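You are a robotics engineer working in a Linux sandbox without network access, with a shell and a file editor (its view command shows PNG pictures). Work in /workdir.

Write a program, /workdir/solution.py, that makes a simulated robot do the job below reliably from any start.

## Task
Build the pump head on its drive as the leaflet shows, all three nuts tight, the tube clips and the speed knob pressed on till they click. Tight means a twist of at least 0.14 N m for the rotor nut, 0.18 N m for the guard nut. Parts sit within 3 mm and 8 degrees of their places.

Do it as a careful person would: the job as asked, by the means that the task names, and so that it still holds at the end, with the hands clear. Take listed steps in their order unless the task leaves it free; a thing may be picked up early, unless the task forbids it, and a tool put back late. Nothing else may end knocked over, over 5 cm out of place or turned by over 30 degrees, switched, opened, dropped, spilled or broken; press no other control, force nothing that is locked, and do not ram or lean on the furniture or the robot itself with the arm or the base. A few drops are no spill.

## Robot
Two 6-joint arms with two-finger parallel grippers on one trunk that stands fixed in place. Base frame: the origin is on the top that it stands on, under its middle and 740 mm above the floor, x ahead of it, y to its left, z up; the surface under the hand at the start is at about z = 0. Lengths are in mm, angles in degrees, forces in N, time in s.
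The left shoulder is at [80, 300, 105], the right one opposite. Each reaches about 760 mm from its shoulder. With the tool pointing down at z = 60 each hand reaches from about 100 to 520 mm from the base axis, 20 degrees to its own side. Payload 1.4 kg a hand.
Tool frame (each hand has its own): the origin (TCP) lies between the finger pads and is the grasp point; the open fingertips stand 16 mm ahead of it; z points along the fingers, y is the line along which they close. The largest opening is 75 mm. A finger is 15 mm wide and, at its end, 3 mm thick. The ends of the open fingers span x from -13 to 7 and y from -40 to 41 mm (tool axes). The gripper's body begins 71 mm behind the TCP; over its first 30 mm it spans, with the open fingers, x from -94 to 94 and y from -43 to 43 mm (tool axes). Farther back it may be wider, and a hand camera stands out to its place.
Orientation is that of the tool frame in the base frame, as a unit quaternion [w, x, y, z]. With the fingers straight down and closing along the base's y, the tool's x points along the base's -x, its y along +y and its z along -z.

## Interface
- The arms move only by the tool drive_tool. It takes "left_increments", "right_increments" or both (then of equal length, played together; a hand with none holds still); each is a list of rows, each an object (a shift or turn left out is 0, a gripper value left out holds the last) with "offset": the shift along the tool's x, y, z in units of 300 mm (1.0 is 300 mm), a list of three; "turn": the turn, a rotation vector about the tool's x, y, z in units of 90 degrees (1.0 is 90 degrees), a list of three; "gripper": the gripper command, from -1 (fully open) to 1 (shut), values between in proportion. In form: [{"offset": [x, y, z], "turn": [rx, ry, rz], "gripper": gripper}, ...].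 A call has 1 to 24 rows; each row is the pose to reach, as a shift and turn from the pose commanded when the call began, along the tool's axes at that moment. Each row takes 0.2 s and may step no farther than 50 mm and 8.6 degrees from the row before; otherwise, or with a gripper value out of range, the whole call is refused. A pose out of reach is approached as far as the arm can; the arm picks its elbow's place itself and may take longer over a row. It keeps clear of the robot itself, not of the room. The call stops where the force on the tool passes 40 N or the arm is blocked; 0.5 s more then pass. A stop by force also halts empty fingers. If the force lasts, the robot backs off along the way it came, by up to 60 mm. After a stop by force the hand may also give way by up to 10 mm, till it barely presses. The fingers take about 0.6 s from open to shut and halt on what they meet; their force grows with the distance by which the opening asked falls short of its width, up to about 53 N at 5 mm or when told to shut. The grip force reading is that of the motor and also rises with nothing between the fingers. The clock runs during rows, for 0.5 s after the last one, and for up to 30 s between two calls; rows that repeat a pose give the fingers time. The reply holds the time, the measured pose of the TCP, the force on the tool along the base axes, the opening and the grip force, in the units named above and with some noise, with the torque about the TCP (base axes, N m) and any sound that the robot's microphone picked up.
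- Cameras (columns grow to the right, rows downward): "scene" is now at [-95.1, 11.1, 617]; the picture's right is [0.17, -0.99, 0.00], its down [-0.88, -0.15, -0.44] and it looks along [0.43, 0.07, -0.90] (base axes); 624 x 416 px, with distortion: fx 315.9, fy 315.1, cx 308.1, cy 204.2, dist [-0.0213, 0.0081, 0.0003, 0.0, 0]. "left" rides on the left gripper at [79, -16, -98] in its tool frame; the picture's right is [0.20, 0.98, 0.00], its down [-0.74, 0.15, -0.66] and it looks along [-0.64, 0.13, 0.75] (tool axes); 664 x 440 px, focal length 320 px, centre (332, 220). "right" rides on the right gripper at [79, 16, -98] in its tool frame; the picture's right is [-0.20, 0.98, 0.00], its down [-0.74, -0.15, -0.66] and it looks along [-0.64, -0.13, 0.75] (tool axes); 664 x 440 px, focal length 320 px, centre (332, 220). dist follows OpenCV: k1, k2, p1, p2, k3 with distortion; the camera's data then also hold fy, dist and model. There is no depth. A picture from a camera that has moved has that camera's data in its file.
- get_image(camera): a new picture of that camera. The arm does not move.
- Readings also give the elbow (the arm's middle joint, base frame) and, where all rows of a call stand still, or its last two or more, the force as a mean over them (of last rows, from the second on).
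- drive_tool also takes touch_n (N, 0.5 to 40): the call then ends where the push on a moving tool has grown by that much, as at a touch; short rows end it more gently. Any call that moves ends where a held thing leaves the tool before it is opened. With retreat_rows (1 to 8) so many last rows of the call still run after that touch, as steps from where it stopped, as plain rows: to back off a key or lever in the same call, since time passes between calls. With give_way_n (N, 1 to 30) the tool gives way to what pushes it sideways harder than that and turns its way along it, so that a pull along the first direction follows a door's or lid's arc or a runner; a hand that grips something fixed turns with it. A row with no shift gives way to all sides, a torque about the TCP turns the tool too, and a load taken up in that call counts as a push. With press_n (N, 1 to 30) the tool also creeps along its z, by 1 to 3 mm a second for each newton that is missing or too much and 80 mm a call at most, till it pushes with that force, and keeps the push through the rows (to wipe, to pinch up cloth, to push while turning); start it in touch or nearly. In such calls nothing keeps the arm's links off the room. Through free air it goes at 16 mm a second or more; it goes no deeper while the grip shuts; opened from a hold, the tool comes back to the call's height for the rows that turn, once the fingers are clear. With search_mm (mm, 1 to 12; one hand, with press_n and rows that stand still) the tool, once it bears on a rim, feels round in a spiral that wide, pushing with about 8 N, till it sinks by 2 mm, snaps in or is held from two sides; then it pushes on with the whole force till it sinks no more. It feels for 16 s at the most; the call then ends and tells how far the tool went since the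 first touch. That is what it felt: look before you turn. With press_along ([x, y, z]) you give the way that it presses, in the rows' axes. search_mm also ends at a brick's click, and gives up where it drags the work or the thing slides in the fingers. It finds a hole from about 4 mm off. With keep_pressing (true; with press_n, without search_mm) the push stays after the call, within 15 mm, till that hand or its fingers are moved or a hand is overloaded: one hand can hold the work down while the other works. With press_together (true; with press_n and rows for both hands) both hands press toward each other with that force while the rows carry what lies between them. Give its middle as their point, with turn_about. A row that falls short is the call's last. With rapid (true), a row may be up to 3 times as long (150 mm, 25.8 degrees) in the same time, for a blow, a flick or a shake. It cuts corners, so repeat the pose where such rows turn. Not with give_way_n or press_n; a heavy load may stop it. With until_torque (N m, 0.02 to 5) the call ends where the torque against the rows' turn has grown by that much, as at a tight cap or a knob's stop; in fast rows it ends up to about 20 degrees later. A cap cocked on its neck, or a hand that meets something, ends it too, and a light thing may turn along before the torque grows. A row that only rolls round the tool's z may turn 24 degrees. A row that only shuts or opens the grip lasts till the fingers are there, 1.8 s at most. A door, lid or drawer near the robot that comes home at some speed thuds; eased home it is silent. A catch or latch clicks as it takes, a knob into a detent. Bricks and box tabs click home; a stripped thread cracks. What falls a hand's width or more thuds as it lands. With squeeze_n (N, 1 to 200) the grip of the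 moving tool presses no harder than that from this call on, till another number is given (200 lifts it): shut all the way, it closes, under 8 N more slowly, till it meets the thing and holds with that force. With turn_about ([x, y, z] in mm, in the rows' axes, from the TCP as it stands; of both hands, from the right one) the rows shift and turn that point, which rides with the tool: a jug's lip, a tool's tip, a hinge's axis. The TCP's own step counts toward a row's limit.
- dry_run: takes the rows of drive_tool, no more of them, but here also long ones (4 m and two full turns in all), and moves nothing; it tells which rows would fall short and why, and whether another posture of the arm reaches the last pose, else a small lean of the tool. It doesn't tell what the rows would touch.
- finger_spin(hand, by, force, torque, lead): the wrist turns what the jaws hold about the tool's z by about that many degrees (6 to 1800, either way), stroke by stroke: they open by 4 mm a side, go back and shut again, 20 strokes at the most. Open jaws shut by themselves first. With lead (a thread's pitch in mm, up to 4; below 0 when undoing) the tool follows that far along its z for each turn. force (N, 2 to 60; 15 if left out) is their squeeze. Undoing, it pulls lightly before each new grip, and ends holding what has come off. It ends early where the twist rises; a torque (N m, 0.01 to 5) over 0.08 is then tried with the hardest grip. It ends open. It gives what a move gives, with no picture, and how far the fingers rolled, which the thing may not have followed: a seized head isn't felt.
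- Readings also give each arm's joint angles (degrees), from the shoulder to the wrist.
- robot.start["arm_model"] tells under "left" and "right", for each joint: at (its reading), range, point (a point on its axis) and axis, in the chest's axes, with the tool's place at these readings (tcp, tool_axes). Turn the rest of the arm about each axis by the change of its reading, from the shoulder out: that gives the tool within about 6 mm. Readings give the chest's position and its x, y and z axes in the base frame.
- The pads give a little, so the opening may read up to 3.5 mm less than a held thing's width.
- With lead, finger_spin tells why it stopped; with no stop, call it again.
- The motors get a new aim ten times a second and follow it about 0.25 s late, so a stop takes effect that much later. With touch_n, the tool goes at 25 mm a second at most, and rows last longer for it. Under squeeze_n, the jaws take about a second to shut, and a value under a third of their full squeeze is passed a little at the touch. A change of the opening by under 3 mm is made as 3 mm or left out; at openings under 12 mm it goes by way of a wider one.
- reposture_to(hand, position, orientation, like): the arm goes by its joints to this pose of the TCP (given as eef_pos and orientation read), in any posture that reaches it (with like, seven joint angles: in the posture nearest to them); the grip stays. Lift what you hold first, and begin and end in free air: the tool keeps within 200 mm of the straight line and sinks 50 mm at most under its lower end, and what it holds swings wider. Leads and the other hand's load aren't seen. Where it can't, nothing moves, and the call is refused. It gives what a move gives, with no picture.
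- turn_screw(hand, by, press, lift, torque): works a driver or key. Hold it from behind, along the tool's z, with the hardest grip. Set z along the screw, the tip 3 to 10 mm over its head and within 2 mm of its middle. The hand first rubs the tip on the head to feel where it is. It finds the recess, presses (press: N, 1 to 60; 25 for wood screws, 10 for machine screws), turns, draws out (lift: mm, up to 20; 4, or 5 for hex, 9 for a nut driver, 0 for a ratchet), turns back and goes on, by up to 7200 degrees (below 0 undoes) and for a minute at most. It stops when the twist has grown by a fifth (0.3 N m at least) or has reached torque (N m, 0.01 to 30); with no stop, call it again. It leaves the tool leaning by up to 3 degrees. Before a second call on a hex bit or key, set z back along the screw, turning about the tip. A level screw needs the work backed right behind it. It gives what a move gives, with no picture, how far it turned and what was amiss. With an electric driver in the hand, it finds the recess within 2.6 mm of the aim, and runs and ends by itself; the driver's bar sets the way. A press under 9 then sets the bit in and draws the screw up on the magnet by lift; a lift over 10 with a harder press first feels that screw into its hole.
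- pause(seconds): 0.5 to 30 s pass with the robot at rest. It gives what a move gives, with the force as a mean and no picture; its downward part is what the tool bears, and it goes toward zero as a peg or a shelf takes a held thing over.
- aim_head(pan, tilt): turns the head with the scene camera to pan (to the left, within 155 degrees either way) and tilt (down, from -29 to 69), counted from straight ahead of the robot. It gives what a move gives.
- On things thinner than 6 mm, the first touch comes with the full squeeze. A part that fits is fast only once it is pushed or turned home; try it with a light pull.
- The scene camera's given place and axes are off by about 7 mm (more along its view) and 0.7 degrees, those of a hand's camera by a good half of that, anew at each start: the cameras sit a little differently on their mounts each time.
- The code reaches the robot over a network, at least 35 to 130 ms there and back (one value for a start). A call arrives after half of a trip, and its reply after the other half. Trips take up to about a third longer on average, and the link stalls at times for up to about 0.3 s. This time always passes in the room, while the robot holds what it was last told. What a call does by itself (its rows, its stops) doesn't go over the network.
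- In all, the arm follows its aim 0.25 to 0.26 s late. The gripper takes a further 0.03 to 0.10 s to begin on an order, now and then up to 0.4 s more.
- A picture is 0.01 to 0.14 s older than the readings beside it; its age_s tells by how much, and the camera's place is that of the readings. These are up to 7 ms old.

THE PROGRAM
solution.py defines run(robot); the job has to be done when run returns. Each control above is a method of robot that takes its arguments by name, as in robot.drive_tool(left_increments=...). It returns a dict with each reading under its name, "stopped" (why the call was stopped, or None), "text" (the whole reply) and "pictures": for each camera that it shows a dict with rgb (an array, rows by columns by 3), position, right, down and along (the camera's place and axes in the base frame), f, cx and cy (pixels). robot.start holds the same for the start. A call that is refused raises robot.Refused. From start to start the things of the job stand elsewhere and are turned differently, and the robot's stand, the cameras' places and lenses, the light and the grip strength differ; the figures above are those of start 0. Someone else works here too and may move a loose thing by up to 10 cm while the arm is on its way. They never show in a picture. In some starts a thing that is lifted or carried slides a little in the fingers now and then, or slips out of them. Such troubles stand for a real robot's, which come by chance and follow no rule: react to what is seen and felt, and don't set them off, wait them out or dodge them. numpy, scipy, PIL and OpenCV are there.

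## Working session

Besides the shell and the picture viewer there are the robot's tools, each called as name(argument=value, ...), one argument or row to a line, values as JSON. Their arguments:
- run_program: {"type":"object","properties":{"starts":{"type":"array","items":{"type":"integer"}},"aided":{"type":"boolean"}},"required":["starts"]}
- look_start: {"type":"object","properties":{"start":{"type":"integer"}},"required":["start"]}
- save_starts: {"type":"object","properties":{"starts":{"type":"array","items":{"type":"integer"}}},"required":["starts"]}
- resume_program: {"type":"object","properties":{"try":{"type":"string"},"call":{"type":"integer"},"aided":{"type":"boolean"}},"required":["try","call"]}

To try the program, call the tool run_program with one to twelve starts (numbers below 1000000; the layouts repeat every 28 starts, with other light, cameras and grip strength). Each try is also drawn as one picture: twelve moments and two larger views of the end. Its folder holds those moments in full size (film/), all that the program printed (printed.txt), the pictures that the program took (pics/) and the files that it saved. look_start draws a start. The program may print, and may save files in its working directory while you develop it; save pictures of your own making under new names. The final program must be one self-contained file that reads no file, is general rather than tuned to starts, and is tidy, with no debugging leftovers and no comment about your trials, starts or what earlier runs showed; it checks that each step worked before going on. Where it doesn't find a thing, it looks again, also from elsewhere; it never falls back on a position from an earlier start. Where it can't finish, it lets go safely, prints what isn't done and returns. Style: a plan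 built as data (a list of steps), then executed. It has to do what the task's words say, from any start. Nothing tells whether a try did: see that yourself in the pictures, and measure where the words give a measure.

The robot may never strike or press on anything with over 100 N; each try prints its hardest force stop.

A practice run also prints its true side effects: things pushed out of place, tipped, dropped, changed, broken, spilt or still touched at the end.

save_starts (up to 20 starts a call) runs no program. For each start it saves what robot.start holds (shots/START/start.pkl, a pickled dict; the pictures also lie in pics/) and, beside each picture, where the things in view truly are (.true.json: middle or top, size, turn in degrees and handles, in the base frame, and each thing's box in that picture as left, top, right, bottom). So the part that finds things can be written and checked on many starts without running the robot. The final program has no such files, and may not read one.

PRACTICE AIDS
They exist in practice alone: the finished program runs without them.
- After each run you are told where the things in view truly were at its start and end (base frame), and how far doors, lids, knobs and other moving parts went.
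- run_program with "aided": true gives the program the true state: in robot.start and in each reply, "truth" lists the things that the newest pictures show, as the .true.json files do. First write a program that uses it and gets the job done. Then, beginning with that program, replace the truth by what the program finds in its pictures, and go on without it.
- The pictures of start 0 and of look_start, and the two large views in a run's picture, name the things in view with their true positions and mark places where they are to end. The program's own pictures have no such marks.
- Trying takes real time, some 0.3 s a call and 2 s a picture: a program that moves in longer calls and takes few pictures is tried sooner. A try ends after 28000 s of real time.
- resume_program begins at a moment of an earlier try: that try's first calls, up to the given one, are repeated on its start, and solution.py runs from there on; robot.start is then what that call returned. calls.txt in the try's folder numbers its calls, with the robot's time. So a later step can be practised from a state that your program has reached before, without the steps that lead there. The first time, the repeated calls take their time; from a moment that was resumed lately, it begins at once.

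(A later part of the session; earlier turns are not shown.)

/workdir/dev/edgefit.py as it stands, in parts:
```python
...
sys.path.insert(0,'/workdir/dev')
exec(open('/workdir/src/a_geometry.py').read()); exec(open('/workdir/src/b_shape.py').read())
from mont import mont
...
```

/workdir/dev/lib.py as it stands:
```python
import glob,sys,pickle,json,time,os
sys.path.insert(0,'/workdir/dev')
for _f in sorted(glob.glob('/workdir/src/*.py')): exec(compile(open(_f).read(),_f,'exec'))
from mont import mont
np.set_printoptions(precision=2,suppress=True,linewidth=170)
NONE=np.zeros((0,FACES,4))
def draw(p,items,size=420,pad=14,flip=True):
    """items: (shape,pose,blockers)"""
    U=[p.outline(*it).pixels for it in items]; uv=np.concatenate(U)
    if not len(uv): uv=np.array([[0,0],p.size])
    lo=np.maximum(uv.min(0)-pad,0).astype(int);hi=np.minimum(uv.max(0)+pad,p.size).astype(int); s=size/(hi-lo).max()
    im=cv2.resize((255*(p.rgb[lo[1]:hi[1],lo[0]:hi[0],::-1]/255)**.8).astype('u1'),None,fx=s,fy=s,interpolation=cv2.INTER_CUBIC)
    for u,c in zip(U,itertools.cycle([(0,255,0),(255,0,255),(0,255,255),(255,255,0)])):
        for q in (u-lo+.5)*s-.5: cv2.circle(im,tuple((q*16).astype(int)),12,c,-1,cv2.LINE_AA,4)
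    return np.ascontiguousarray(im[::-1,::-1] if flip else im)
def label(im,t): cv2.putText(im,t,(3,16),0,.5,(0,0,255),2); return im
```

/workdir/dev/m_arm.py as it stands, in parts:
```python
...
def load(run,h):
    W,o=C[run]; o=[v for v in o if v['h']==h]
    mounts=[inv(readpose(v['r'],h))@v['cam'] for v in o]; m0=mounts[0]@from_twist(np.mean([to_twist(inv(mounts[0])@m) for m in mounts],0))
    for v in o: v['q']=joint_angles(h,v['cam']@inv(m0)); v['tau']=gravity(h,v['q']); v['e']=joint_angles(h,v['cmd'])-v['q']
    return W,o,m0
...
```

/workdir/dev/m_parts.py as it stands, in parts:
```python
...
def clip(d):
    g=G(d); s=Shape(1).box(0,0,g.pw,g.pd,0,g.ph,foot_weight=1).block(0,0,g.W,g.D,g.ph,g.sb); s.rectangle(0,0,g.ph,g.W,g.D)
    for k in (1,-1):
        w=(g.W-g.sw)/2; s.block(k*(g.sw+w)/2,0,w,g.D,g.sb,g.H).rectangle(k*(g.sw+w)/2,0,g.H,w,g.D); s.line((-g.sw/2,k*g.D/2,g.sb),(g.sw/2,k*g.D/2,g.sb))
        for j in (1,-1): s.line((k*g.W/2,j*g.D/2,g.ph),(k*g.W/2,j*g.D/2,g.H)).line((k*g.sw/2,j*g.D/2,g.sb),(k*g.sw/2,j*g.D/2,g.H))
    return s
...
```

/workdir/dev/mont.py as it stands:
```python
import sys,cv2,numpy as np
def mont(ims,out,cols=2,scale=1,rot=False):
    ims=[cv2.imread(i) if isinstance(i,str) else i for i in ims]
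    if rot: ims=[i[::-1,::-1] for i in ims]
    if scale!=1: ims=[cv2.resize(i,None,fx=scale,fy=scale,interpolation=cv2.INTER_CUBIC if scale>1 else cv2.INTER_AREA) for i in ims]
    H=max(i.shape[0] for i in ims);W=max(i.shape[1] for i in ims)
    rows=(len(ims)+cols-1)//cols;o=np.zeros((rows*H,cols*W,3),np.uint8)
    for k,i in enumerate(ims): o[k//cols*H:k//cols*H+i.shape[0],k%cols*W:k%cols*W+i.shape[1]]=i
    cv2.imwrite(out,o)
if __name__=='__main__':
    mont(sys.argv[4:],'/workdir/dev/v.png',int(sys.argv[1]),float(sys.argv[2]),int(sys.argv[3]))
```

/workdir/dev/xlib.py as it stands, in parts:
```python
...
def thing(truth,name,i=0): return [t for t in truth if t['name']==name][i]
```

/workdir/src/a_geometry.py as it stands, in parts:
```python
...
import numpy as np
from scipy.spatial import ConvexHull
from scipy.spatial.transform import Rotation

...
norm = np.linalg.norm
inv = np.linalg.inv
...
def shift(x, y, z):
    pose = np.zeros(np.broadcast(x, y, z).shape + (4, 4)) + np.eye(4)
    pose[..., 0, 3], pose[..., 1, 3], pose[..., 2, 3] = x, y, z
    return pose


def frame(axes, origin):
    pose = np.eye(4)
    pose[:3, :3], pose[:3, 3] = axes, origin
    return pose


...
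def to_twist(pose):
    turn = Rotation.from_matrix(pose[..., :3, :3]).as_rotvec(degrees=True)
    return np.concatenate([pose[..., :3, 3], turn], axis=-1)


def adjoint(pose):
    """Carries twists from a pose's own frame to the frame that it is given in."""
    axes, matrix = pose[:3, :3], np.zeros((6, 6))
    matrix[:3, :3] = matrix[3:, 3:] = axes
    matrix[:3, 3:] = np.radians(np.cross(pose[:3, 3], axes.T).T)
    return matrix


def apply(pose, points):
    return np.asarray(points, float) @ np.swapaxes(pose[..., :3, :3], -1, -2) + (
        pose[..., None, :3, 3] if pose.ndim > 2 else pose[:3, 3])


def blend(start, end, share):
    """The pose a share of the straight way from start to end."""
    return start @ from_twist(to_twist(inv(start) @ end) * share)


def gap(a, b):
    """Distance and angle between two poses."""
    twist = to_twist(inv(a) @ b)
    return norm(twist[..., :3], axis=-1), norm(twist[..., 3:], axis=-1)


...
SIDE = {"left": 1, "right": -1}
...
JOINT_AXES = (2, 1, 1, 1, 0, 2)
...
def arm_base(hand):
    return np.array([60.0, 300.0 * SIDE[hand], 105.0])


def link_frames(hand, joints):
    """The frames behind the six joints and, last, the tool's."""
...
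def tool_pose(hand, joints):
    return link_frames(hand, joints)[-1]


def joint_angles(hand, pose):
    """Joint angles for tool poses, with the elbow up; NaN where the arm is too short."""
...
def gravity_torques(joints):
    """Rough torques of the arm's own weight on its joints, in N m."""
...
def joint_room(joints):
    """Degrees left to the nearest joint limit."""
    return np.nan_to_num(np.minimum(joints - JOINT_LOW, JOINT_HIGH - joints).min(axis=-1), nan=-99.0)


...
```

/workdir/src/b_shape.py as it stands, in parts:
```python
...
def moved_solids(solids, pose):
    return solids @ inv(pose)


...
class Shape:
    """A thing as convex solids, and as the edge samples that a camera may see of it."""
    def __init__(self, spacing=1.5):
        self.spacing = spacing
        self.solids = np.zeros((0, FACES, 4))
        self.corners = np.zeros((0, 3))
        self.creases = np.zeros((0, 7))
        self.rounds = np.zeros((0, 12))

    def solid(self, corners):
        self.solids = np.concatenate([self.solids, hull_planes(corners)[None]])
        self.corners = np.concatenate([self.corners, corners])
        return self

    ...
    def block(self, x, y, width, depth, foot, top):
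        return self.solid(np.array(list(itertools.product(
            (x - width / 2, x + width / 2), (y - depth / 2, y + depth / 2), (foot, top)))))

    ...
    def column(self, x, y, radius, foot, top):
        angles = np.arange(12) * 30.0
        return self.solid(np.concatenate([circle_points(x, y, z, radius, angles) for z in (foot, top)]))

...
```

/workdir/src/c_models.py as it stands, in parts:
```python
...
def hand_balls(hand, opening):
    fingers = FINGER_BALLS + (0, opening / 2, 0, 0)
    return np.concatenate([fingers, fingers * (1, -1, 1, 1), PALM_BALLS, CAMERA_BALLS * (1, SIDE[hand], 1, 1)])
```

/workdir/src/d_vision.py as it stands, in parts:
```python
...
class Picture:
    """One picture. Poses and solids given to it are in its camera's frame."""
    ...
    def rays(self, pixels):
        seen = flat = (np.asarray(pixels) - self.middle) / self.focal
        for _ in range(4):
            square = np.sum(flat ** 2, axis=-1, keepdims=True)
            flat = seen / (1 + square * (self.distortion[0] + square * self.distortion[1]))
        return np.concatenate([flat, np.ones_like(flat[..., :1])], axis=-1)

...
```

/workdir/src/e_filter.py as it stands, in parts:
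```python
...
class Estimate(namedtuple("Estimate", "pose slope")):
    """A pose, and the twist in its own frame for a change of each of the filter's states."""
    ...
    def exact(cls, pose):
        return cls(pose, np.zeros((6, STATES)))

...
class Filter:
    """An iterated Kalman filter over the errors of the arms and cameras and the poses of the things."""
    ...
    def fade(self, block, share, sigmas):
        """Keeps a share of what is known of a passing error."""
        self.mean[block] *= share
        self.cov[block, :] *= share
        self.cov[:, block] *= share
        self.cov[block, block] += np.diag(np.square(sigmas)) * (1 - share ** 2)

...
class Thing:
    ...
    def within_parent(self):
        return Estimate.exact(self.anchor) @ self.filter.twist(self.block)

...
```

```bash
cd /workdir && python - <<'E'
s=open('src/b_shape.py').read()
s=s.replace('''        self.corners = np.zeros((0, 3))
''','''        self.hulls, self.corners = [], np.zeros((0, 3))
''').replace('''        self.corners = np.concatenate([self.corners, corners])
''','''        self.hulls.append(corners)
        self.corners = np.concatenate(self.hulls)
''')
open('src/b_shape.py','w').write(s)
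s=open('src/a_geometry.py').read()
s=s.replace("from scipy.spatial import ConvexHull\n","from scipy.sparse.csgraph import dijkstra\nfrom scipy.spatial import ConvexHull\n")
s=s.replace('''def frame(axes, origin):''','''def raised(pose, height):
    return shift(0, 0, height) @ pose


def frame(axes, origin):''')
open('src/a_geometry.py','w').write(s)
E
cat > src/f_arm.py <<'E'


# ---------------------------------------------------------------- the arms

class Setback(Exception):
    """An action has not worked out and is to be tried afresh."""


OPEN = 75.0
ROW_STEP, ROW_TURN, ROWS = 46.0, 8.0, 24
PLAY = np.array([0.09, 0.07, 0.09, 0.12, 0.12, 0.15])
PRELOAD = np.array([0.7, 1.0, 1.3, 1.2, 1.0, 1.0])


class Link:
    """The calls to the robot, and its newest readings."""

    def __init__(self, robot):
        self.robot, self.readings = robot, robot.start

    def call(self, name, **arguments):
        try:
            reply = getattr(self.robot, name)(**arguments)
        except self.robot.Refused as refusal:
            raise Setback(f"{name} was refused: {refusal}") from refusal
        if "left_eef_pos" in reply:
            self.readings = reply
        return reply

    def picture(self, camera):
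        return Picture(self.call("get_image", camera=camera)["pictures"][camera])


def paced(poses, speed):
    """Shares of a path for rows that start and end gently."""
    distances, angles = gap(poses[:-1], poses[1:])
    effort = np.r_[0, np.cumsum(np.maximum(distances / ROW_STEP, angles / ROW_TURN) + 1e-6)]
    steps = np.r_[0.5, np.ones(max(int(np.ceil(effort[-1] / speed - 0.9)), 0)), 0.4]
    return np.interp(np.cumsum(steps) / steps.sum() * effort[-1], effort, np.arange(len(poses)))


def along(path, places):
    return np.stack([np.interp(places, np.arange(len(path)), column) for column in np.transpose(path)], axis=-1)


class Arm:
    """One arm. Joint angles are those that it reads; poses are true ones, as far as the filter knows them."""

    def __init__(self, link, filter_, hand):
        self.link, self.filter, self.hand = link, filter_, hand
        self.offset = filter_.add([1.0, 1.0, 1.0, 2.5, 2.5, 2.5])
        self.flex = filter_.add([0, 0.03, 0.06, 0.1, 0.35, 0], [0, 0.04, 0.1, 0.17, 0.6, 0])
        self.base = filter_.add([7, 5, 4, 0.5, 0.5, 0.1])
        self.play = filter_.add(PLAY)
        self.mount = filter_.add([3, 3, 3, 0.4, 0.4, 0.4])
        self.given_mount = inv(self.read_pose()) @ Picture(link.readings["pictures"][hand]).given_pose
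        self.command, self.lag = self.read_pose(), np.zeros(6)
        self.joints = joint_angles(hand, self.command)
        self.held = None
        self.barred = []

    def reading(self, name):
        return self.link.readings[f"{self.hand}_{name}"]

    def read_pose(self):
        w, x, y, z = self.reading("orientation")
        return frame(Rotation.from_quat([x, y, z, w]).as_matrix(), self.reading("eef_pos"))

    @property
    def opening(self):
        return float(self.reading("opening"))

    @property
    def aim(self):
        """The joint angles at which the present command would come to rest in free air."""
        return joint_angles(self.hand, self.command) + self.lag

    def _error(self, joints):
        mean = self.filter.mean
        return mean[self.offset] + mean[self.play] + mean[self.flex] * gravity_torques(joints)

    def _footing(self):
        base = shift(*arm_base(self.hand))
        return Estimate.exact(base) @ self.filter.twist(self.base) @ Estimate.exact(inv(base))

    def frames(self, joints):
        return self._footing().pose @ np.array(link_frames(self.hand, joints + self._error(joints)))

    def solve(self, poses):
        true = joint_angles(self.hand, inv(self._footing().pose) @ poses)
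        return true - self._error(true - self._error(true))

    def locate(self):
        frames = link_frames(self.hand, self.joints + self._error(self.joints))
        turns = np.array([adjoint(inv(frames[6]) @ frames[i])[:, 3 + JOINT_AXES[i]] for i in range(6)]).T
        slope = np.zeros((6, STATES))
        slope[:, self.offset] = slope[:, self.play] = turns
        slope[:, self.flex] = turns * gravity_torques(self.joints)
        return self._footing() @ Estimate(frames[6], slope)

    @property
    def pose(self):
        return self.frames(self.joints)[6]

    def lens(self):
        """The camera in the tool's frame."""
        return Estimate.exact(self.given_mount) @ self.filter.twist(self.mount)

    def camera(self):
        return self.locate() @ self.lens()

    def picture(self):
        picture = self.link.picture(self.hand)
        self.joints = joint_angles(self.hand, picture.given_pose @ inv(self.given_mount))
        return picture

    def balls(self, joints, opening, load=None):
        """Balls that fill the hand with its load, the wrist, and the forearm with the upper arm."""
        frames = self.frames(joints)
        hand = hand_balls(self.hand, opening)
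        groups = [(6, hand if load is None else np.concatenate([hand, load]))] + list(LINK_BALLS.items())
        return [np.concatenate([apply(frames[link], balls[:, :3]),
                                np.broadcast_to(balls[:, 3:], frames.shape[1:-2] + (len(balls), 1))], axis=-1)
                for link, balls in groups]

    def play_rows(self, rows, opening=None, **options):
        """Runs rows of joint angles; tells whether all of them ran. A row that falls short is a setback."""
        poses = tool_pose(self.hand, np.asarray(rows) - self.lag)
        for first in range(0, len(poses), ROWS):
            some = poses[first:first + ROWS]
            increments = [{"offset": (twist[:3] / 300).tolist(), "turn": (twist[3:] / 90).tolist()}
                          for twist in to_twist(inv(self.command) @ some)]
            if opening is not None:
                increments[0]["gripper"] = float(np.clip(1 - 2 * opening / OPEN, -1, 1))
            reply = self.link.call("drive_tool", **{f"{self.hand}_increments": increments}, **options)
            before, self.command = self.joints, some[-1]
            self.joints = joint_angles(self.hand, self.read_pose())
            self.filter.fade(self.play, 0.95 * np.exp(-np.abs(self.joints - before).max() / 15), PLAY)
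            short = any("out of reach" in key for key in reply)
            if short or reply["stopped"]:
                self.command, self.lag = self.read_pose(), np.zeros(6)
            if short:
                self.barred.append(self.joints)
                raise Setback("the arm fell short of a pose")
            if reply["stopped"]:
                return False
        return True

    def rows_through(self, waypoints, speed=1.0):
        """Rows from the present aim through joint angles, slowing down at each of them."""
        rows, start = [], self.aim
        for end in waypoints:
            path = np.linspace(start, end, 40)
            rows.extend(along(path, paced(tool_pose(self.hand, path), speed)))
            start = end
        return rows

    def move(self, waypoints, opening=None, speed=1.0):
        if not self.play_rows(self.rows_through(waypoints, speed), opening):
            raise Setback("the arm met something on its way")

    def line_rows(self, goal, step):
        """Rows on the straight way from the present aim to a pose."""
        start = self.frames(self.aim)[6]
        distance, angle = gap(start, goal)
        count = int(max(distance / step, angle / (ROW_TURN * min(step / 15, 1)))) + 1
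        rows = self.solve(np.array([blend(start, goal, (i + 1) / count) for i in range(count)]))
        if joint_room(rows).min() < 0:
            raise Setback("a straight move is out of the arm's reach")
        return rows

    def slide(self, goal, step=12.0, opening=None):
        if not self.play_rows(self.line_rows(goal, step), opening):
            raise Setback("the hand met something")

    def grip(self, opening, squeeze=200):
        self.play_rows([self.aim], opening, squeeze_n=squeeze)

    def settle(self, goal, point=(0, 0, 8), tolerance=0.5, tries=4):
        """Comes down onto a pose with the friction of every joint taken up the same way, and learns what is left."""
        joints, above = self.solve(np.array([goal, raised(goal, 7)]))
        rise = above - joints
        preload = np.where(rise < -0.15, -1, 1) * np.maximum(np.abs(rise), PRELOAD)
        if joint_room(joints) < 0:
            raise Setback("a pose is out of the arm's reach")
        for _ in range(tries):
            rows = self.rows_through([joints + preload], 0.5) + [joints + preload * share for share in (0.7, 0.45, 0.2, 0)]
            if not self.play_rows(rows):
                raise Setback("the hand met something")
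            miss = apply(self.pose, point) - apply(goal, point)
            good = norm(miss * (1, 1, 0.4)) < tolerance and gap(self.pose, goal)[1] < 1.5 * tolerance
            self.lag = self.lag + (self.joints - joints) * (1.0 if good else 0.85)
            if good:
                break
        return miss
E
cat > src/g_space.py <<'E'


# ---------------------------------------------------------------- keeping clear

FAR = 40.0
TRAVEL_MARGIN = 12.0


def robot_shape():
    shape = Shape().column(-12, 0, 58, 0, 25).column(-12, 0, 42, 0, 560).block(-50, 0, 170, 170, 530, 700)
    for hand in SIDE:
        shape.column(*arm_base(hand)[:2], 52, 0, 140).block(*arm_base(hand)[:2], 76, 204, 0, 3)
    return shape


ROBOT = robot_shape()


def ball_gaps(first, second):
    """The least gap between two sets of balls, for each of the first's leading indices."""
    distances = norm(first[..., :, None, :3] - second[..., None, :, :3], axis=-1)
    return (distances - first[..., :, None, 3] - second[..., None, :, 3]).min(axis=(-1, -2))


def body_balls(thing):
    """Small balls on a held thing's corners, in the tool's frame."""
    corners = thing.shape.corners
    corners = corners[np.unique((corners / 5).round(), axis=0, return_index=True)[1]]
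    return np.c_[apply(thing.within_parent().pose, corners), np.full(len(corners), 1.5)]


class Space:
    """The bench with the solids on it and the other arm, as one arm has to keep clear of them."""

    def __init__(self, arm, bodies, other_balls):
        self.arm, self.other_balls = arm, other_balls
        self.bodies = []
        for shape, pose in bodies + [(ROBOT, np.eye(4))]:
            hulls = [apply(pose, hull) for hull in shape.hulls]
            low, high = np.array([hull.min(axis=0) for hull in hulls]), np.array([hull.max(axis=0) for hull in hulls])
            self.bodies.append((moved_solids(shape.solids, pose).astype(np.float32), low, high))

    def clearance(self, balls, far=FAR):
        """The least gap between any of the balls and the bench or a solid, for each leading index."""
        flat = balls.reshape(-1, 4).astype(np.float32)
        gaps = np.minimum(flat[:, 2] - flat[:, 3], far)
        tops, bottoms = (flat[:, :3] + flat[:, 3:] + far).T.copy(), (flat[:, :3] - flat[:, 3:] - far).T.copy()
        for solids, low, high in self.bodies:
            near = np.flatnonzero(np.all((tops > low.min(axis=0)[:, None]) & (bottoms < high.max(axis=0)[:, None]), axis=0))
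            for planes, solid_low, solid_high in zip(solids, low, high) if len(near) else ():
                some = near[np.all((tops[:, near] > solid_low[:, None]) & (bottoms[:, near] < solid_high[:, None]), axis=0)]
                beyond = np.maximum(flat[some, :3] @ planes[:, :3].T + planes[:, 3], -5).max(axis=1, initial=-5)
                boxed = norm(np.maximum(np.maximum(solid_low - flat[some, :3], flat[some, :3] - solid_high), 0), axis=1)
                gaps[some] = np.minimum(gaps[some], np.where(beyond > 0, np.maximum(beyond, boxed), beyond) - flat[some, 3])
        return gaps.reshape(balls.shape[:-1]).min(axis=-1)

    def room(self, joints, opening, load=None, far=FAR):
        """The clearance of the arm at each set of joint angles; below zero where it can't be."""
        room = np.full(joints.shape[:-1], -50.0)
        fit = joint_room(joints) > 1.5
        for barred in self.arm.barred:
            fit &= np.abs(joints - barred).max(axis=-1) > 6
        if fit.any():
            hand, upper, forearm, wrist = self.arm.balls(joints[fit], opening, load)
            coarse = np.concatenate([hand[:, hand[0, :, 3] > 7.5], wrist], axis=1)
            limits = [self.clearance(np.concatenate([hand, wrist, forearm, upper[:, 1:]], axis=1), far),
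                      ball_gaps(coarse, upper) - 5, ball_gaps(np.concatenate([coarse, forearm], axis=1), self.other_balls) - 25]
            room[fit] = np.min(limits, axis=0)
        return room

    def route(self, goal, opening, load=None):
        """Joint angles to pass through from the present aim to the goal."""
        start, rng = self.arm.aim, np.random.default_rng(1)
        ends = np.array([start, goal])
        end_poses = self.arm.frames(ends)[6]
        end_room = self.room(ends, opening, load)

        def free(path):
            away = norm(self.arm.frames(path)[6][:, None, :3, 3] - end_poses[:, :3, 3], axis=-1)
            wanted = np.minimum((end_room - 1.5 + 0.25 * away).min(axis=1), TRAVEL_MARGIN)
            return self.room(path, opening, load, TRAVEL_MARGIN + 1) >= wanted

        lifted = [self.arm.solve(raised(end_poses, height)) for height in (30, 70, 120)]
        drawn_in = [ends + (0, -back, bend, -10, 0, 0) for back, bend in ((12, 0), (25, 10), (40, 25), (25, -15))]
        nodes = np.concatenate(lifted + drawn_in)
        for count in (0, 40, 200):
            middles = start + (goal - start) * rng.random((count, 1)) + (0, -15, 0, -15, 0, 0)
            nodes = np.concatenate([nodes, middles + rng.normal(size=(count, 6)) * (20, 15, 20, 20, 15, 30)])
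            nodes = nodes[joint_room(nodes) > 2]
            nodes = nodes[free(nodes)] if len(nodes) else nodes
            way = self._shortest(np.concatenate([ends, nodes]), free)
            if way is not None:
                return way
        raise Setback("no free way was found for the arm")

    @staticmethod
    def _shortest(nodes, free):
        """The shortest free way from the first node to the second, checking only the edges that it would use."""
        sweeps = norm((nodes[:, None] - nodes) * (7, 7, 6, 4, 3, 2.5), axis=-1)
        costs, checked = sweeps + 60, set()
        while len(checked) < 120:
            lengths, before = dijkstra(costs, indices=0, return_predecessors=True)
            if not np.isfinite(lengths[1]):
                return None
            way = [1]
            while way[0]:
                way.insert(0, before[way[0]])
            for edge in zip(way, way[1:]):
                if edge not in checked:
                    checked.add(edge)
                    if not free(np.linspace(*nodes[list(edge)], int(sweeps[edge] / 12) + 2)).all():
                        costs[edge] = np.inf
                        break
            else:
                return nodes[way[1:]]
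        return None
E
cat > dev/fake.py <<'E'
from lib import *
class FakeRobot:
    class Refused(Exception): pass
    def __init__(s,n): s.start=pickle.load(open(f'/workdir/shots/{n}/start.pkl','rb'))
E
cat > dev/t_self.py <<'E'
from fake import *
L=Link(FakeRobot(1)); F=Filter(); arms={h:Arm(L,F,h) for h in SIDE}
for a in arms.values(): F.mean[a.flex]=0
X=pickle.load(open('dryX.pkl','rb')); print(len(X),len(FINGER_BALLS))
R=[]
for h,q,P,bad in X:
    a=arms[h]; hand,upper,fore,wrist=a.balls(np.array(q)[None],75); sp=Space(a,[],np.zeros((1,4))-999)
    coarse=np.concatenate([hand[:,hand[0,:,3]>7.5],wrist],1); al=np.concatenate([hand,wrist,fore,upper[:,1:]],1).copy()
    sp2=Space(a,[],0); s,lo,hi=sp2.bodies[0]; out=[]
    for k in ([0,1,2],[3,5]):
        sp2.bodies=[(s[k],lo[k],hi[k])]; b=al.copy(); b=b[:,b[0,:,2]-b[0,:,3]>30]; out.append(sp2.clearance(b,80)[0])
    R.append([bad,*out,ball_gaps(coarse,upper)[0],joint_room(np.array(q))])
R=np.array(R,float); R=R[R[:,4]>0]
ok=R[R[:,0]==0]; bad=R[R[:,0]==1]; print(len(ok),len(bad))
for i in (1,2,3): print('ok smallest',np.sort(ok[:,i])[:25].round())
m=bad[:,1:4].min(1); print(bad[np.argsort(-m)][:30].round())
E
cd dev && python t_self.py
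```

```text
12370 54
12012 358
ok smallest [-45. -45. -45. -45. -43. -43. -43. -43. -43. -43. -43. -43. -43. -43. -43. -43. -42. -42. -41. -40. -39. -38. -38. -37. -37.]
ok smallest [-16. -14. -14. -14. -12. -11.  -9.  -9.  -8.  -8.  -5.  -5.  -5.  -5.  -5.  -5.  -4.  -3.  -3.  -3.  -3.  -2.  -2.  -1.  -1.]
ok smallest [-21. -20. -19. -18. -17. -17. -17. -16. -16. -15. -15. -15. -15. -15. -14. -14. -14. -13. -13. -13. -13. -13. -13. -13. -13.]
[[  1.  47.  41.  65.  19.]
 [  1.  35.  35.  82.  26.]
 [  1.  31.  31.  95.  27.]
 [  1.  30.  30. 110.  23.]
 [  1.  30.  30.  60.  24.]
 [  1.  30.  30.  91.  26.]
 [  1.  30.  30. 100.  29.]
 [  1.  30.  30.  91.  26.]
 [  1.  30.  30.  93.  26.]
 [  1.  31.  29.  38.  20.]
 [  1.  29.  30.  89.  26.]
 [  1.  30.  29.  77.  20.]
 [  1.  31.  28.  65.  29.]
 [  1.  23.  31. 100.  29.]
 [  1.  80.  21.  24.  25.]
 [  1.  44.  20.  91.  21.]
 [  1.  31.  20.  90.  24.]
 [  1.  30.  20.  87.  27.]
 [  1.  38.  18.  84.  25.]
 [  1.  31.  18.  76.  21.]
 [  1.  80.  19.  18.  25.]
 [  1.  30.  18.  85.  26.]
 [  1.  41.  18.  38.  18.]
 [  1.  70.  18.  63.   8.]
 [  1.  30.  17.  73.  21.]
 [  1.  80.  17.  45.   3.]
 [  1.  30.  17.  85.  26.]
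 [  1.  50.  17.  83.  16.]
 [  1.  31.  17.  84.  25.]
 [  1.  52.  30.  16.  18.]]
```

```bash
cd /workdir/dev && cat dryfit.py | head -20; cat >> t_self.py <<'E'
print('----')
XX=[x for x in X if joint_room(np.array(x[1]))>0]
m=R[:,1:4].min(1); idx=np.flatnonzero((R[:,0]==1)&(m>2)); print(len(idx))
for i in idx[np.argsort(-m[idx])][:45]:
    h,q,P,b=XX[i]; P=tool_pose(h,np.array(q)); s=SIDE[h]; print(h[0],np.round(q),(P[:3,3]).round(),'cam',apply(P,(87,-18*s,-108)).round(),R[i,1:4].round())
E
python t_self.py | sed -n '/----/,$p'
```

```text
import sys,re; sys.path.insert(0,'/workdir/dev')
from xlib import *
from collections import Counter
D=pickle.load(open('runs/007_start4/dry.pkl','rb'))+pickle.load(open('runs/007_start3/dry.pkl','rb'))
X=[];cn=Counter()
for h,A,t in D:
    m=re.search(r'\(row (\d+): ([^;]*);',t)
    cn[m.group(2) if m else t[:40]]+=1
    bad=int(m.group(1))-1 if m else 24
    for i,a in enumerate(A[:bad+1]):
        if i==bad and 'meet' not in m.group(2): continue
        M=fk(h,a); 
        X.append((h,a,M,i==bad))
print(cn); print(D[0][2]); print(D[1][2])
pickle.dump(X,open('dev/dryX.pkl','wb'))
for h,a,M,bad in X:
    if bad:
        c=(M@[79,-16*SIDE[h],-98,1])[:3]-[60,300*SIDE[h],105]; p=M[:3,3]-[60,300*SIDE[h],105]
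        if np.random.rand()<.12: print(h,a.round(),M[:3,3].round(),(rz(-a[0])@c).round(),(rz(-a[0])@p).round())
----
152
r [ 81. -20.  44. -21.   2.  50.] [ 109. -170.   69.] cam [ 158. -241.  178.] [47. 41. 65.]
r [ 82. -23.  49. -28.   4.  54.] [ 105. -159.   51.] cam [ 161. -237.  152.] [35. 35. 82.]
r [ 70. -29.  55. -29.  -7.  65.] [ 160. -195.   48.] cam [ 195. -270.  160.] [31. 31. 95.]
r [ 82. -15.  47. -25.   9.  83.] [ 100. -146.   39.] cam [ 196. -178.  135.] [ 30.  30. 110.]
l [-35.  -5.  49. -26. -15.  29.] [110. 186.  35.] cam [ 72. 178. 169.] [30. 30. 60.]
l [-79. -28.  56. -28.  28.  90.] [125. 170.  33.] cam [  3. 128.  88.] [30. 30. 91.]
r [ 88. -31.  54. -31.  -8. -64.] [  50. -148.   49.] cam [ -52. -181.  138.] [ 30.  30. 100.]
l [-56. -25.  59. -38. -10.  57.] [ 84. 148.  25.] cam [  9. 147. 143.] [30. 30. 91.]
r [ 40. -14.  59. -42.  18. -64.] [ 111. -141.   13.] cam [  69. -114.  144.] [30. 30. 93.]
l [-71.  -8.  45. -22.  -2.  20.] [ 77. 182.  47.] cam [ 22. 212. 172.] [31. 29. 38.]
r [106. -30.  59. -37. -28. -56.] [  66. -155.   26.] cam [ -41. -228.   79.] [29. 30. 89.]
r [ 62. -17.  48. -22.  -2. -42.] [  93. -188.   51.] cam [   9. -186.  163.] [30. 29. 77.]
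r [ 86. -22.  53. -31.  -1. -30.] [  49. -174.   36.] cam [ -16. -238.  143.] [31. 28. 65.]
r [ 98. -29.  53. -31. -20. -57.] [  62. -155.   45.] cam [ -46. -210.  114.] [ 23.  31. 100.]
r [ 41. -35.  43. -27.  -2.  -2.] [ 181. -200.  108.] cam [  76. -258.  180.] [80. 21. 24.]
r [ 50. -32.  52. -23.  -0. -64.] [ 111. -177.   62.] cam [  25. -145.  168.] [44. 20. 91.]
r [ 37. -35.  55. -26. -17. -55.] [ 163. -238.   50.] cam [  63. -177.  126.] [31. 20. 90.]
l [-35. -32.  58. -30. -15. -67.] [162. 226.  28.] cam [172. 338. 111.] [30. 20. 87.]
l [  9. -42.  56. -27.  10.  44.] [178. 316.  55.] cam [124. 216. 136.] [38. 18. 84.]
l [-45. -41.  64. -34.  14.  75.] [153. 204.  22.] cam [ 59. 140. 103.] [31. 18. 76.]
l [ -6. -33.  43. -27.  -5.  -7.] [214. 273. 100.] cam [ 98. 288. 178.] [80. 19. 18.]
l [ -7. -30.  59. -32. -13.  51.] [164. 216.  36.] cam [110. 170. 156.] [30. 18. 85.]
l [ 29. -24.  50. -20.  -1.  27.] [152. 325.  58.] cam [128. 250. 174.] [41. 18. 38.]
r [ 63. -19.  42. -10.   5. -44.] [  65. -190.   90.] cam [  -3. -183.  212.] [70. 18. 63.]
r [-42. -38.  64. -32.  32.  84.] [ 185. -343.   21.] cam [  76. -418.   64.] [30. 17. 73.]
l [ 62. -16.  39.  -5. -16.  23.] [157. 347. 112.] cam [156. 308. 246.] [80. 17. 45.]
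r [  1. -38.  59. -28. -14. -46.] [ 171. -308.   39.] cam [ 109. -210.  118.] [30. 17. 85.]
l [ -2. -32.  49. -18.  19.  76.] [185. 309.  69.] cam [175. 190. 141.] [50. 17. 83.]
r [ 23. -28.  60. -33.  -8. -57.] [ 163. -242.   14.] cam [  92. -166.  108.] [31. 17. 84.]
r [ 73. -18.  45. -20.  -7.  27.] [ 131. -197.   69.] cam [ 120. -270.  188.] [52. 30. 16.]
r [ 75.  -8.  49. -25. -14.  28.] [ 146. -213.   40.] cam [ 131. -262.  170.] [30. 16. 25.]
r [-36. -33.  51. -19.  22.  64.] [ 167. -347.   64.] cam [  59. -399.  137.] [42. 16. 76.]
r [ 85.  17.  20. -38. -10.  67.] [156.   8.  25.] cam [206. -49. 143.] [ 16.  30. 177.]
l [ 14. -33.  51. -20.  16.  57.] [169. 338.  63.] cam [160. 223. 142.] [42. 16. 81.]
l [ 23. -16.  48. -18.  -8.  23.] [159. 297.  60.] cam [132. 248. 188.] [42. 16. 33.]
l [ 41.  -9.  40.  -6. -16.  21.] [164. 311. 101.] cam [161. 286. 238.] [80. 15. 39.]
r [  2. -25.  43. -26.  -4.   4.] [ 209. -309.   83.] cam [ 107. -293.  177.] [64. 18. 15.]
r [ 77. -28.  59. -55.  -3. -10.] [ 103. -111.   25.] cam [  41. -218.   89.] [30. 15. 96.]
l [ -4. -40.  48. -19.   6.  56.] [182. 271.  89.] cam [125. 183. 181.] [70. 14. 80.]
l [-41. -30.  53. -23.  -2. -62.] [171. 248.  53.] cam [175. 339. 159.] [37. 14. 84.]
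l [-56. -16.  51. -19.  22. -34.] [178. 274.  65.] cam [144. 310. 196.] [44. 14. 27.]
r [ 51. -38.  49. -19.   3.  35.] [ 138. -229.   81.] cam [ 111. -328.  175.] [64. 14. 19.]
r [ 18. -43.  49. -19.  19.  62.] [ 170. -244.   89.] cam [ 134. -362.  154.] [71. 14. 73.]
r [ 14. -28.  47. -16.   0. -45.] [ 153. -243.   75.] cam [  93. -182.  186.] [59. 14. 72.]
r [-16. -47.  45. -27.   8.  26.] [ 206. -337.  122.] cam [  76. -339.  173.] [80. 14. 28.]
```

```bash
cd /workdir/dev && cat > t_self2.py <<'E'
from fake import *
X=[x for x in pickle.load(open('dryX.pkl','rb')) if joint_room(np.array(x[1]))>0]
bad=np.array([x[3] for x in X]); Q=np.array([x[1] for x in X]); S=np.array([SIDE[x[0]] for x in X])
Q=Q*np.where(S[:,None]>0,1,[-1,1,1,1,-1,-1]); F=link_frames('left',Q); T=F[6]
pts={'tip':(0,0,10),'tipA':(0,40,10),'tipB':(0,-40,10),'cam':(87,-18,-108),'palm':(-44,0,-70),'far':(-90,0,-60),'farA':(-90,40,-60),'farB':(-90,-40,-60),'nearA':(0,50,-60),'nearB':(0,-50,-60),'cyl':(-44,0,-120),'wr':(-44,0,-166)}
P={k:T[:,:3,:]@np.r_[v,1] for k,v in pts.items()}
def seg(p,a,b): d=b-a; t=np.clip(np.sum((p-a)*d,-1)/np.sum(d*d,-1),0,1); return norm(p-a-t[...,None]*d,axis=-1)
fe={}
B=arm_base('left')
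for k,p in P.items():
    for z0,z1 in ((0,60),(0,105),(0,150),(104,105),(50,51)): fe[k,'base',z0,z1]=seg(p,np.r_[B[:2],z0]+0*p,np.r_[B[:2],z1]+0*p)
    fe[k,'upper']=seg(p,F[1][:,:3,3],F[2][:,:3,3])
    for x in (-20,0): fe[k,'mast',x]=np.hypot(p[:,0]-x,p[:,1])
fe['a3']=-Q[:,2]; 
left=bad.copy(); ex=np.zeros(len(bad),bool)
for it in range(8):
    best=[]
    for k,f in fe.items():
        for th in np.percentile(f[left],np.linspace(5,100,20))+.5:
            m=f<th; gain=(m&left).sum(); cost=(m&~bad&~ex).sum(); best.append((gain/(cost+40),k,th,gain,cost))
    b=max(best,key=lambda t:t[0]); m=fe[b[1]]<b[2]; left&=~m; ex|=m; print(b[1:],left.sum())
    if left.sum()<3: break
for k in (('tip','base',0,105),('cam','upper'),('cam','base',0,105),('palm','base',0,105),('tip','mast',-20),('cam','mast',-20),('palm','mast',-20),'a3'): print(k,np.sort(fe[k][~bad])[[0,5,20,60,150]].round())
E
python t_self2.py
```

```text
(('palm', 'upper'), np.float64(125.32319942129608), np.int64(93), np.int64(130)) 265
(('cyl', 'mast', 0), np.float64(69.49605505859262), np.int64(42), np.int64(42)) 223
(('cam', 'upper'), np.float64(53.54969676082953), np.int64(46), np.int64(56)) 177
(('tipB', 'mast', -20), np.float64(75.3185538595269), np.int64(28), np.int64(66)) 149
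(('palm', 'mast', -20), np.float64(112.28441320998743), np.int64(31), np.int64(104)) 118
(('cam', 'base', 104, 105), np.float64(88.35320502129707), np.int64(26), np.int64(87)) 92
(('tipA', 'upper'), np.float64(59.20932182969401), np.int64(10), np.int64(12)) 82
(('cam', 'mast', -20), np.float64(32.76500271934984), np.int64(9), np.int64(9)) 73
('tip', 'base', 0, 105) [62. 74. 81. 90. 99.]
('cam', 'upper') [41. 46. 49. 54. 58.]
('cam', 'base', 0, 105) [63. 69. 75. 82. 91.]
('palm', 'base', 0, 105) [112. 122. 128. 136. 144.]
('tip', 'mast', -20) [ 43.  67.  81.  96. 114.]
('cam', 'mast', -20) [22. 31. 42. 56. 73.]
('palm', 'mast', -20) [ 56.  70.  83.  95. 109.]
a3 [-72. -65. -61. -58. -54.]
```

```bash
cd /workdir/dev && python - <<'E'
from fake import *
D=pickle.load(open('../runs/007_start4/dry.pkl','rb'))
seen=set()
for h,A,t in D:
    k=''.join(c for c in t[:60] if not c.isdigit())
    if k not in seen: seen.add(k); print(len(A),np.abs(np.diff(A,axis=0)).max(0).round(1),t)
st,log=pickle.load(open('../runs/007_start4/log.pkl','rb'))
print([l[2] for l in log if l[0]=='dry_run'][:2])
for s,(u,v,r) in {5:(446,565,47),11:(493,1098-624,40),12:(1406-936,1100-624,42)}.items():
    p=Picture(FakeRobot(s).start['pictures']['scene']); R=p.rays(np.array([[u,v],[u+r,v],[u,v-r]])/1.5-.2)@p.given_pose[:3,:3].T; o=p.given_pose[:3,3]; print(o,(o-R*o[2]/R[:,2:])[:,:2].ravel())
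E
```

```text
24 [13.9  1.7  2.5  0.1  2.7  6.8] left hand would fall short: row 12, 13, 14, 15, 16, 17, 18, 19, 20, 21, 22, 23, 24 (row 12: the arm would meet the robot's body; short by 4.0 mm and 1.0 degrees; no clear posture reaches the last pose from here; it does with the tool turned by [-12.0, 7.0, -7.0] degrees about the base axes)
24 [1.8 0.6 4.  1.4 2.3 5.9] every row is in reach
24 [10.5  1.8  0.1  1.7  1.1 10.6] left hand would fall short: row 23, 24 (row 23: the arm would meet the robot's body; short by 9.0 mm and 1.0 degrees; no clear posture reaches the last pose from here)
24 [1.1 4.4 5.3 0.3 0.6 2.9] left hand would fall short: row 20, 21, 22, 23, 24 (row 20: the arm would meet the robot's body; short by 6.0 mm and 0.0 degrees; no clear posture reaches the last pose from here; it does with the tool turned by [-13.0, 4.0, -5.0] degrees about the base axes)
24 [8.9 3.  0.4 1.2 1.2 2.4] left hand would fall short: row 24 (row 24: the arm would meet the robot's body; short by 15.0 mm and 2.0 degrees; no clear posture reaches the last pose from here)
24 [3.5 1.7 5.3 1.6 0.  2. ] left hand would fall short: row 19, 20, 21, 22, 23, 24 (row 19: the arm would meet the robot's body; short by 10.0 mm and 2.0 degrees; no clear posture reaches the last pose from here)
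24 [12.5  3.9  1.2  1.2  1.8  2.2] left hand would fall short: row 18, 19, 20, 21, 22, 23, 24 (row 18: the arm would meet the robot's body; short by 11.0 mm and 2.0 degrees; no clear posture reaches the last pose from here)
24 [9.6 1.6 2.3 1.7 0.1 3.2] left hand would fall short: row 22, 23, 24 (row 22: the arm would meet the robot's body; short by 3.0 mm and 1.0 degrees; no clear posture reaches the last pose from here)
24 [9.4 1.2 1.1 0.2 0.3 6.9] left hand would fall short: row 21, 22, 23, 24 (row 21: the arm would meet the robot's body; short by 6.0 mm and 0.0 degrees; no clear posture reaches the last pose from here; it does with the tool turned by [-14.0, 6.0, 0.0] degrees about the base axes)
24 [9.9 1.1 0.9 1.3 1.9 8.3] left hand would fall short: row 24 (row 24: joint 6 at its end (1 is at the shoulder); short by 6.0 mm and 140.0 degrees; another posture of the arm reaches the last pose)
24 [12.7  2.8  4.1  0.9  1.1  7.4] left hand would fall short: row 21, 22, 23, 24 (row 21: joint 6 at its end (1 is at the shoulder); short by 5.0 mm and 157.0 degrees; another posture of the arm reaches the last pose)
24 [11.   1.   3.1  1.5  1.   9.1] right hand would fall short: row 13, 14, 15, 16, 17, 18, 19, 20, 21, 22, 23, 24 (row 13: the arm would meet the robot's body; short by 15.0 mm and 1.0 degrees; no clear posture reaches the last pose from here)
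24 [9.9 0.6 1.5 0.5 1.5 5.6] right hand would fall short: row 24 (row 24: the arm would meet the robot's body; short by 10.0 mm and 4.0 degrees; no clear posture reaches the last pose from here; it does with the tool turned by [-5.0, 14.0, -2.0] degrees about the base axes)
24 [7.4 8.4 7.2 0.6 0.3 0.4] right hand would fall short: row 6, 7, 8, 9, 10, 11, 12, 13, 14, 15, 16, 17, 18, 19, 20, 21, 22, 23, 24 (row 6: the arm would meet the robot's body; short by 11.0 mm and 2.0 degrees; no clear posture reaches the last pose from here)
24 [ 9.9  1.6  3.5  0.3  2.6 10.2] right hand would fall short: row 18, 19, 20, 21, 22, 23, 24 (row 18: the arm would meet the robot's body; short by 9.0 mm and 4.0 degrees; no clear posture reaches the last pose from here; it does with the tool turned by [13.0, 4.0, -6.0] degrees about the base axes)
24 [9.8 2.9 5.1 0.8 0.  2.4] right hand would fall short: row 21, 22, 23, 24 (row 21: the arm would meet the robot's body; short by 3.0 mm and 1.0 degrees; no clear posture reaches the last pose from here)
24 [3.3 3.8 5.7 0.3 0.2 4.2] right hand would fall short: row 23, 24 (row 23: the arm would meet the robot's body; short by 6.0 mm and 2.0 degrees; no clear posture reaches the last pose from here; it does with the tool turned by [-4.0, 14.0, 1.0] degrees about the base axes)
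24 [11.2  3.1  4.6  1.6  2.5  4.6] right hand would fall short: row 22, 23, 24 (row 22: the arm would meet the robot's body; short by 2.0 mm and 4.0 degrees; no clear posture reaches the last pose from here; it does with the tool turned by [-12.0, 3.0, -9.0] degrees about the base axes)
24 [ 0.6  5.1  5.1  1.5  1.6 10. ] right hand would fall short: row 19, 20, 21, 22, 23, 24 (row 19: the arm would meet the robot's body; short by 5.0 mm and 2.0 degrees; no clear posture reaches the last pose from here)
24 [8.1 3.3 4.8 1.7 2.  2.8] right hand would fall short: row 20, 21, 22, 23, 24 (row 20: the arm would meet the robot's body; short by 7.0 mm and 5.0 degrees; no clear posture reaches the last pose from here)
24 [6.2 4.  6.3 0.8 1.1 1.5] right hand would fall short: row 9, 10, 11, 12, 13, 14, 15, 16, 17, 18, 19, 20, 21, 22, 23, 24 (row 9: the arm would meet the robot's body; short by 9.0 mm and 2.0 degrees; no clear posture reaches the last pose from here)
[]
[-83.3  -4.  628. ] [ -0.2   10.31  -3.   -42.9   50.34   8.6 ]
[-90.   13.3 622. ] [ 12.53 -10.23  22.78 -64.64  66.79  -1.9 ]
[-90.2   4.5 620.7] [ -0.97   0.17   2.61 -55.85  54.61   3.31]
```

```bash
cd /workdir/dev && cat > t_self3.py <<'E'
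exec(open('t_self2.py').read().split('pts=')[0])
from scipy.optimize import minimize
pts={'tip':(0,0,10),'tipA':(0,40,10),'tipB':(0,-40,10),'cam':(87,-18,-108),'camM':(87,18,-108),'mid':(0,0,-70),'far':(-90,0,-60),'farA':(-90,40,-60),'farB':(-90,-40,-60),'nearA':(0,50,-50),'nearB':(0,-50,-50),'cyl':(-44,0,-120),'wr':(-44,0,-166)}
P={k:T[:,:3,:]@np.r_[v,1] for k,v in pts.items()}
P['wm']=F[3][:,:3,:]@[60,0,-72,1]; P['j4']=F[3][:,:3,3]; P['fore']=F[2][:,:3,:]@[150,0,60,1]
def seg(p,a,b): d=b-a; t=np.clip(np.sum((p-a)*d,-1)/np.sum(d*d,-1),0,1); return norm(p-a-t[...,None]*d,axis=-1)
B=arm_base('left'); fe={}
for k,p in P.items():
    fe[k,'base']=seg(p,np.r_[B[:2],0]+0*p,np.r_[B[:2],105]+0*p); fe[k,'upper']=seg(p,F[1][:,:3,3],F[2][:,:3,3]); fe[k,'mast']=np.hypot(p[:,0],p[:,1])
K=list(fe); D=np.array([fe[k] for k in K]).T
th=np.array([np.percentile(D[~bad,i],.02)-2 for i in range(len(K))])
for tau in (6,3,1.5):
    def f(th):
        z=(th-D)/tau; m=z.max(1); e=np.exp(z-m[:,None]); s=m+np.log(e.sum(1)); p=1/(1+np.exp(-s)); w=np.where(bad,3,1)
        return np.sum(w*(np.logaddexp(0,s)-bad*s))+.02*th.sum(),((w*(p-bad))[:,None]*e/e.sum(1)[:,None]).sum(0)/tau+.02
    th=minimize(f,th,jac=True,method='L-BFGS-B').x
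g=(D-th); k=g.argmin(1); g=g.min(1)
print('bad gaps',np.percentile(g[bad],[5,50,90,97,100]),'ok gaps',np.sort(g[~bad])[[0,5,20,60]])
for i in np.argsort(-np.bincount(k[bad],minlength=len(K)))[:22]: print(K[i],th[i].round(),(k[bad]==i).sum(),end=' | ')
E
python t_self3.py
```

```text
bad gaps [-1.31e+40 -1.31e+40 -1.31e+40 -1.31e+40 -1.31e+40] ok gaps [-1.31e+40 -1.31e+40 -1.31e+40 -1.31e+40]
('tipA', 'upper') 1.3096185401924264e+40 358 | ('tip', 'base') -2.5975518522981993e+44 0 | ('tip', 'mast') -5.353232220550614e+44 0 | ('tip', 'upper') -4.542022092747803e+44 0 | ('tipA', 'base') -4.129688184746198e+44 0 | ('tipA', 'mast') -3.3773981986512377e+44 0 | ('tipB', 'base') -2.1929957531328913e+44 0 | ('tipB', 'upper') -1.4922460998118908e+44 0 | ('tipB', 'mast') -5.585394369594072e+42 0 | ('cam', 'base') -5.398776903650473e+41 0 | ('cam', 'upper') -2.1066201623125775e+41 0 | ('cam', 'mast') 8.31513453913842e+39 0 | ('camM', 'base') -4.74550646036302e+44 0 | ('camM', 'upper') -4.194911144203771e+44 0 | ('camM', 'mast') -6.955758539408725e+44 0 | ('mid', 'base') -3.5468935268557242e+44 0 | ('mid', 'upper') -3.47538367125588e+44 0 | ('mid', 'mast') -5.431724887943114e+44 0 | ('far', 'base') -5.278391088182354e+44 0 | ('far', 'upper') -5.2524912595946215e+44 0 | ('far', 'mast') -4.3357079300907504e+44 0 | ('farA', 'base') -6.19452577966961e+44 0 | 
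```

```bash
cd /workdir/dev && sed -i "s/method='L-BFGS-B')/method='L-BFGS-B',bounds=[(0,250)]*len(K))/" t_self3.py && python t_self3.py
```

```text
bad gaps [-22.34  -3.35   7.97  17.18  27.46] ok gaps [-28.34 -27.33 -17.45 -10.89]
('cam', 'upper') 54.0 69 | ('nearB', 'upper') 63.0 40 | ('nearA', 'upper') 57.0 36 | ('farB', 'mast') 35.0 32 | ('tipB', 'mast') 48.0 31 | ('cam', 'base') 79.0 30 | ('tipA', 'upper') 58.0 27 | ('fore', 'upper') 131.0 27 | ('nearB', 'mast') 41.0 19 | ('cam', 'mast') 24.0 12 | ('wm', 'mast') 24.0 10 | ('farA', 'mast') 29.0 9 | ('cyl', 'mast') 48.0 8 | ('fore', 'mast') 51.0 7 | ('tipA', 'mast') 25.0 1 | ('tip', 'mast') 0.0 0 | ('mid', 'base') 0.0 0 | ('camM', 'mast') 0.0 0 | ('camM', 'upper') 0.0 0 | ('camM', 'base') 0.0 0 | ('far', 'upper') 0.0 0 | ('mid', 'upper') 0.0 0 | 
```

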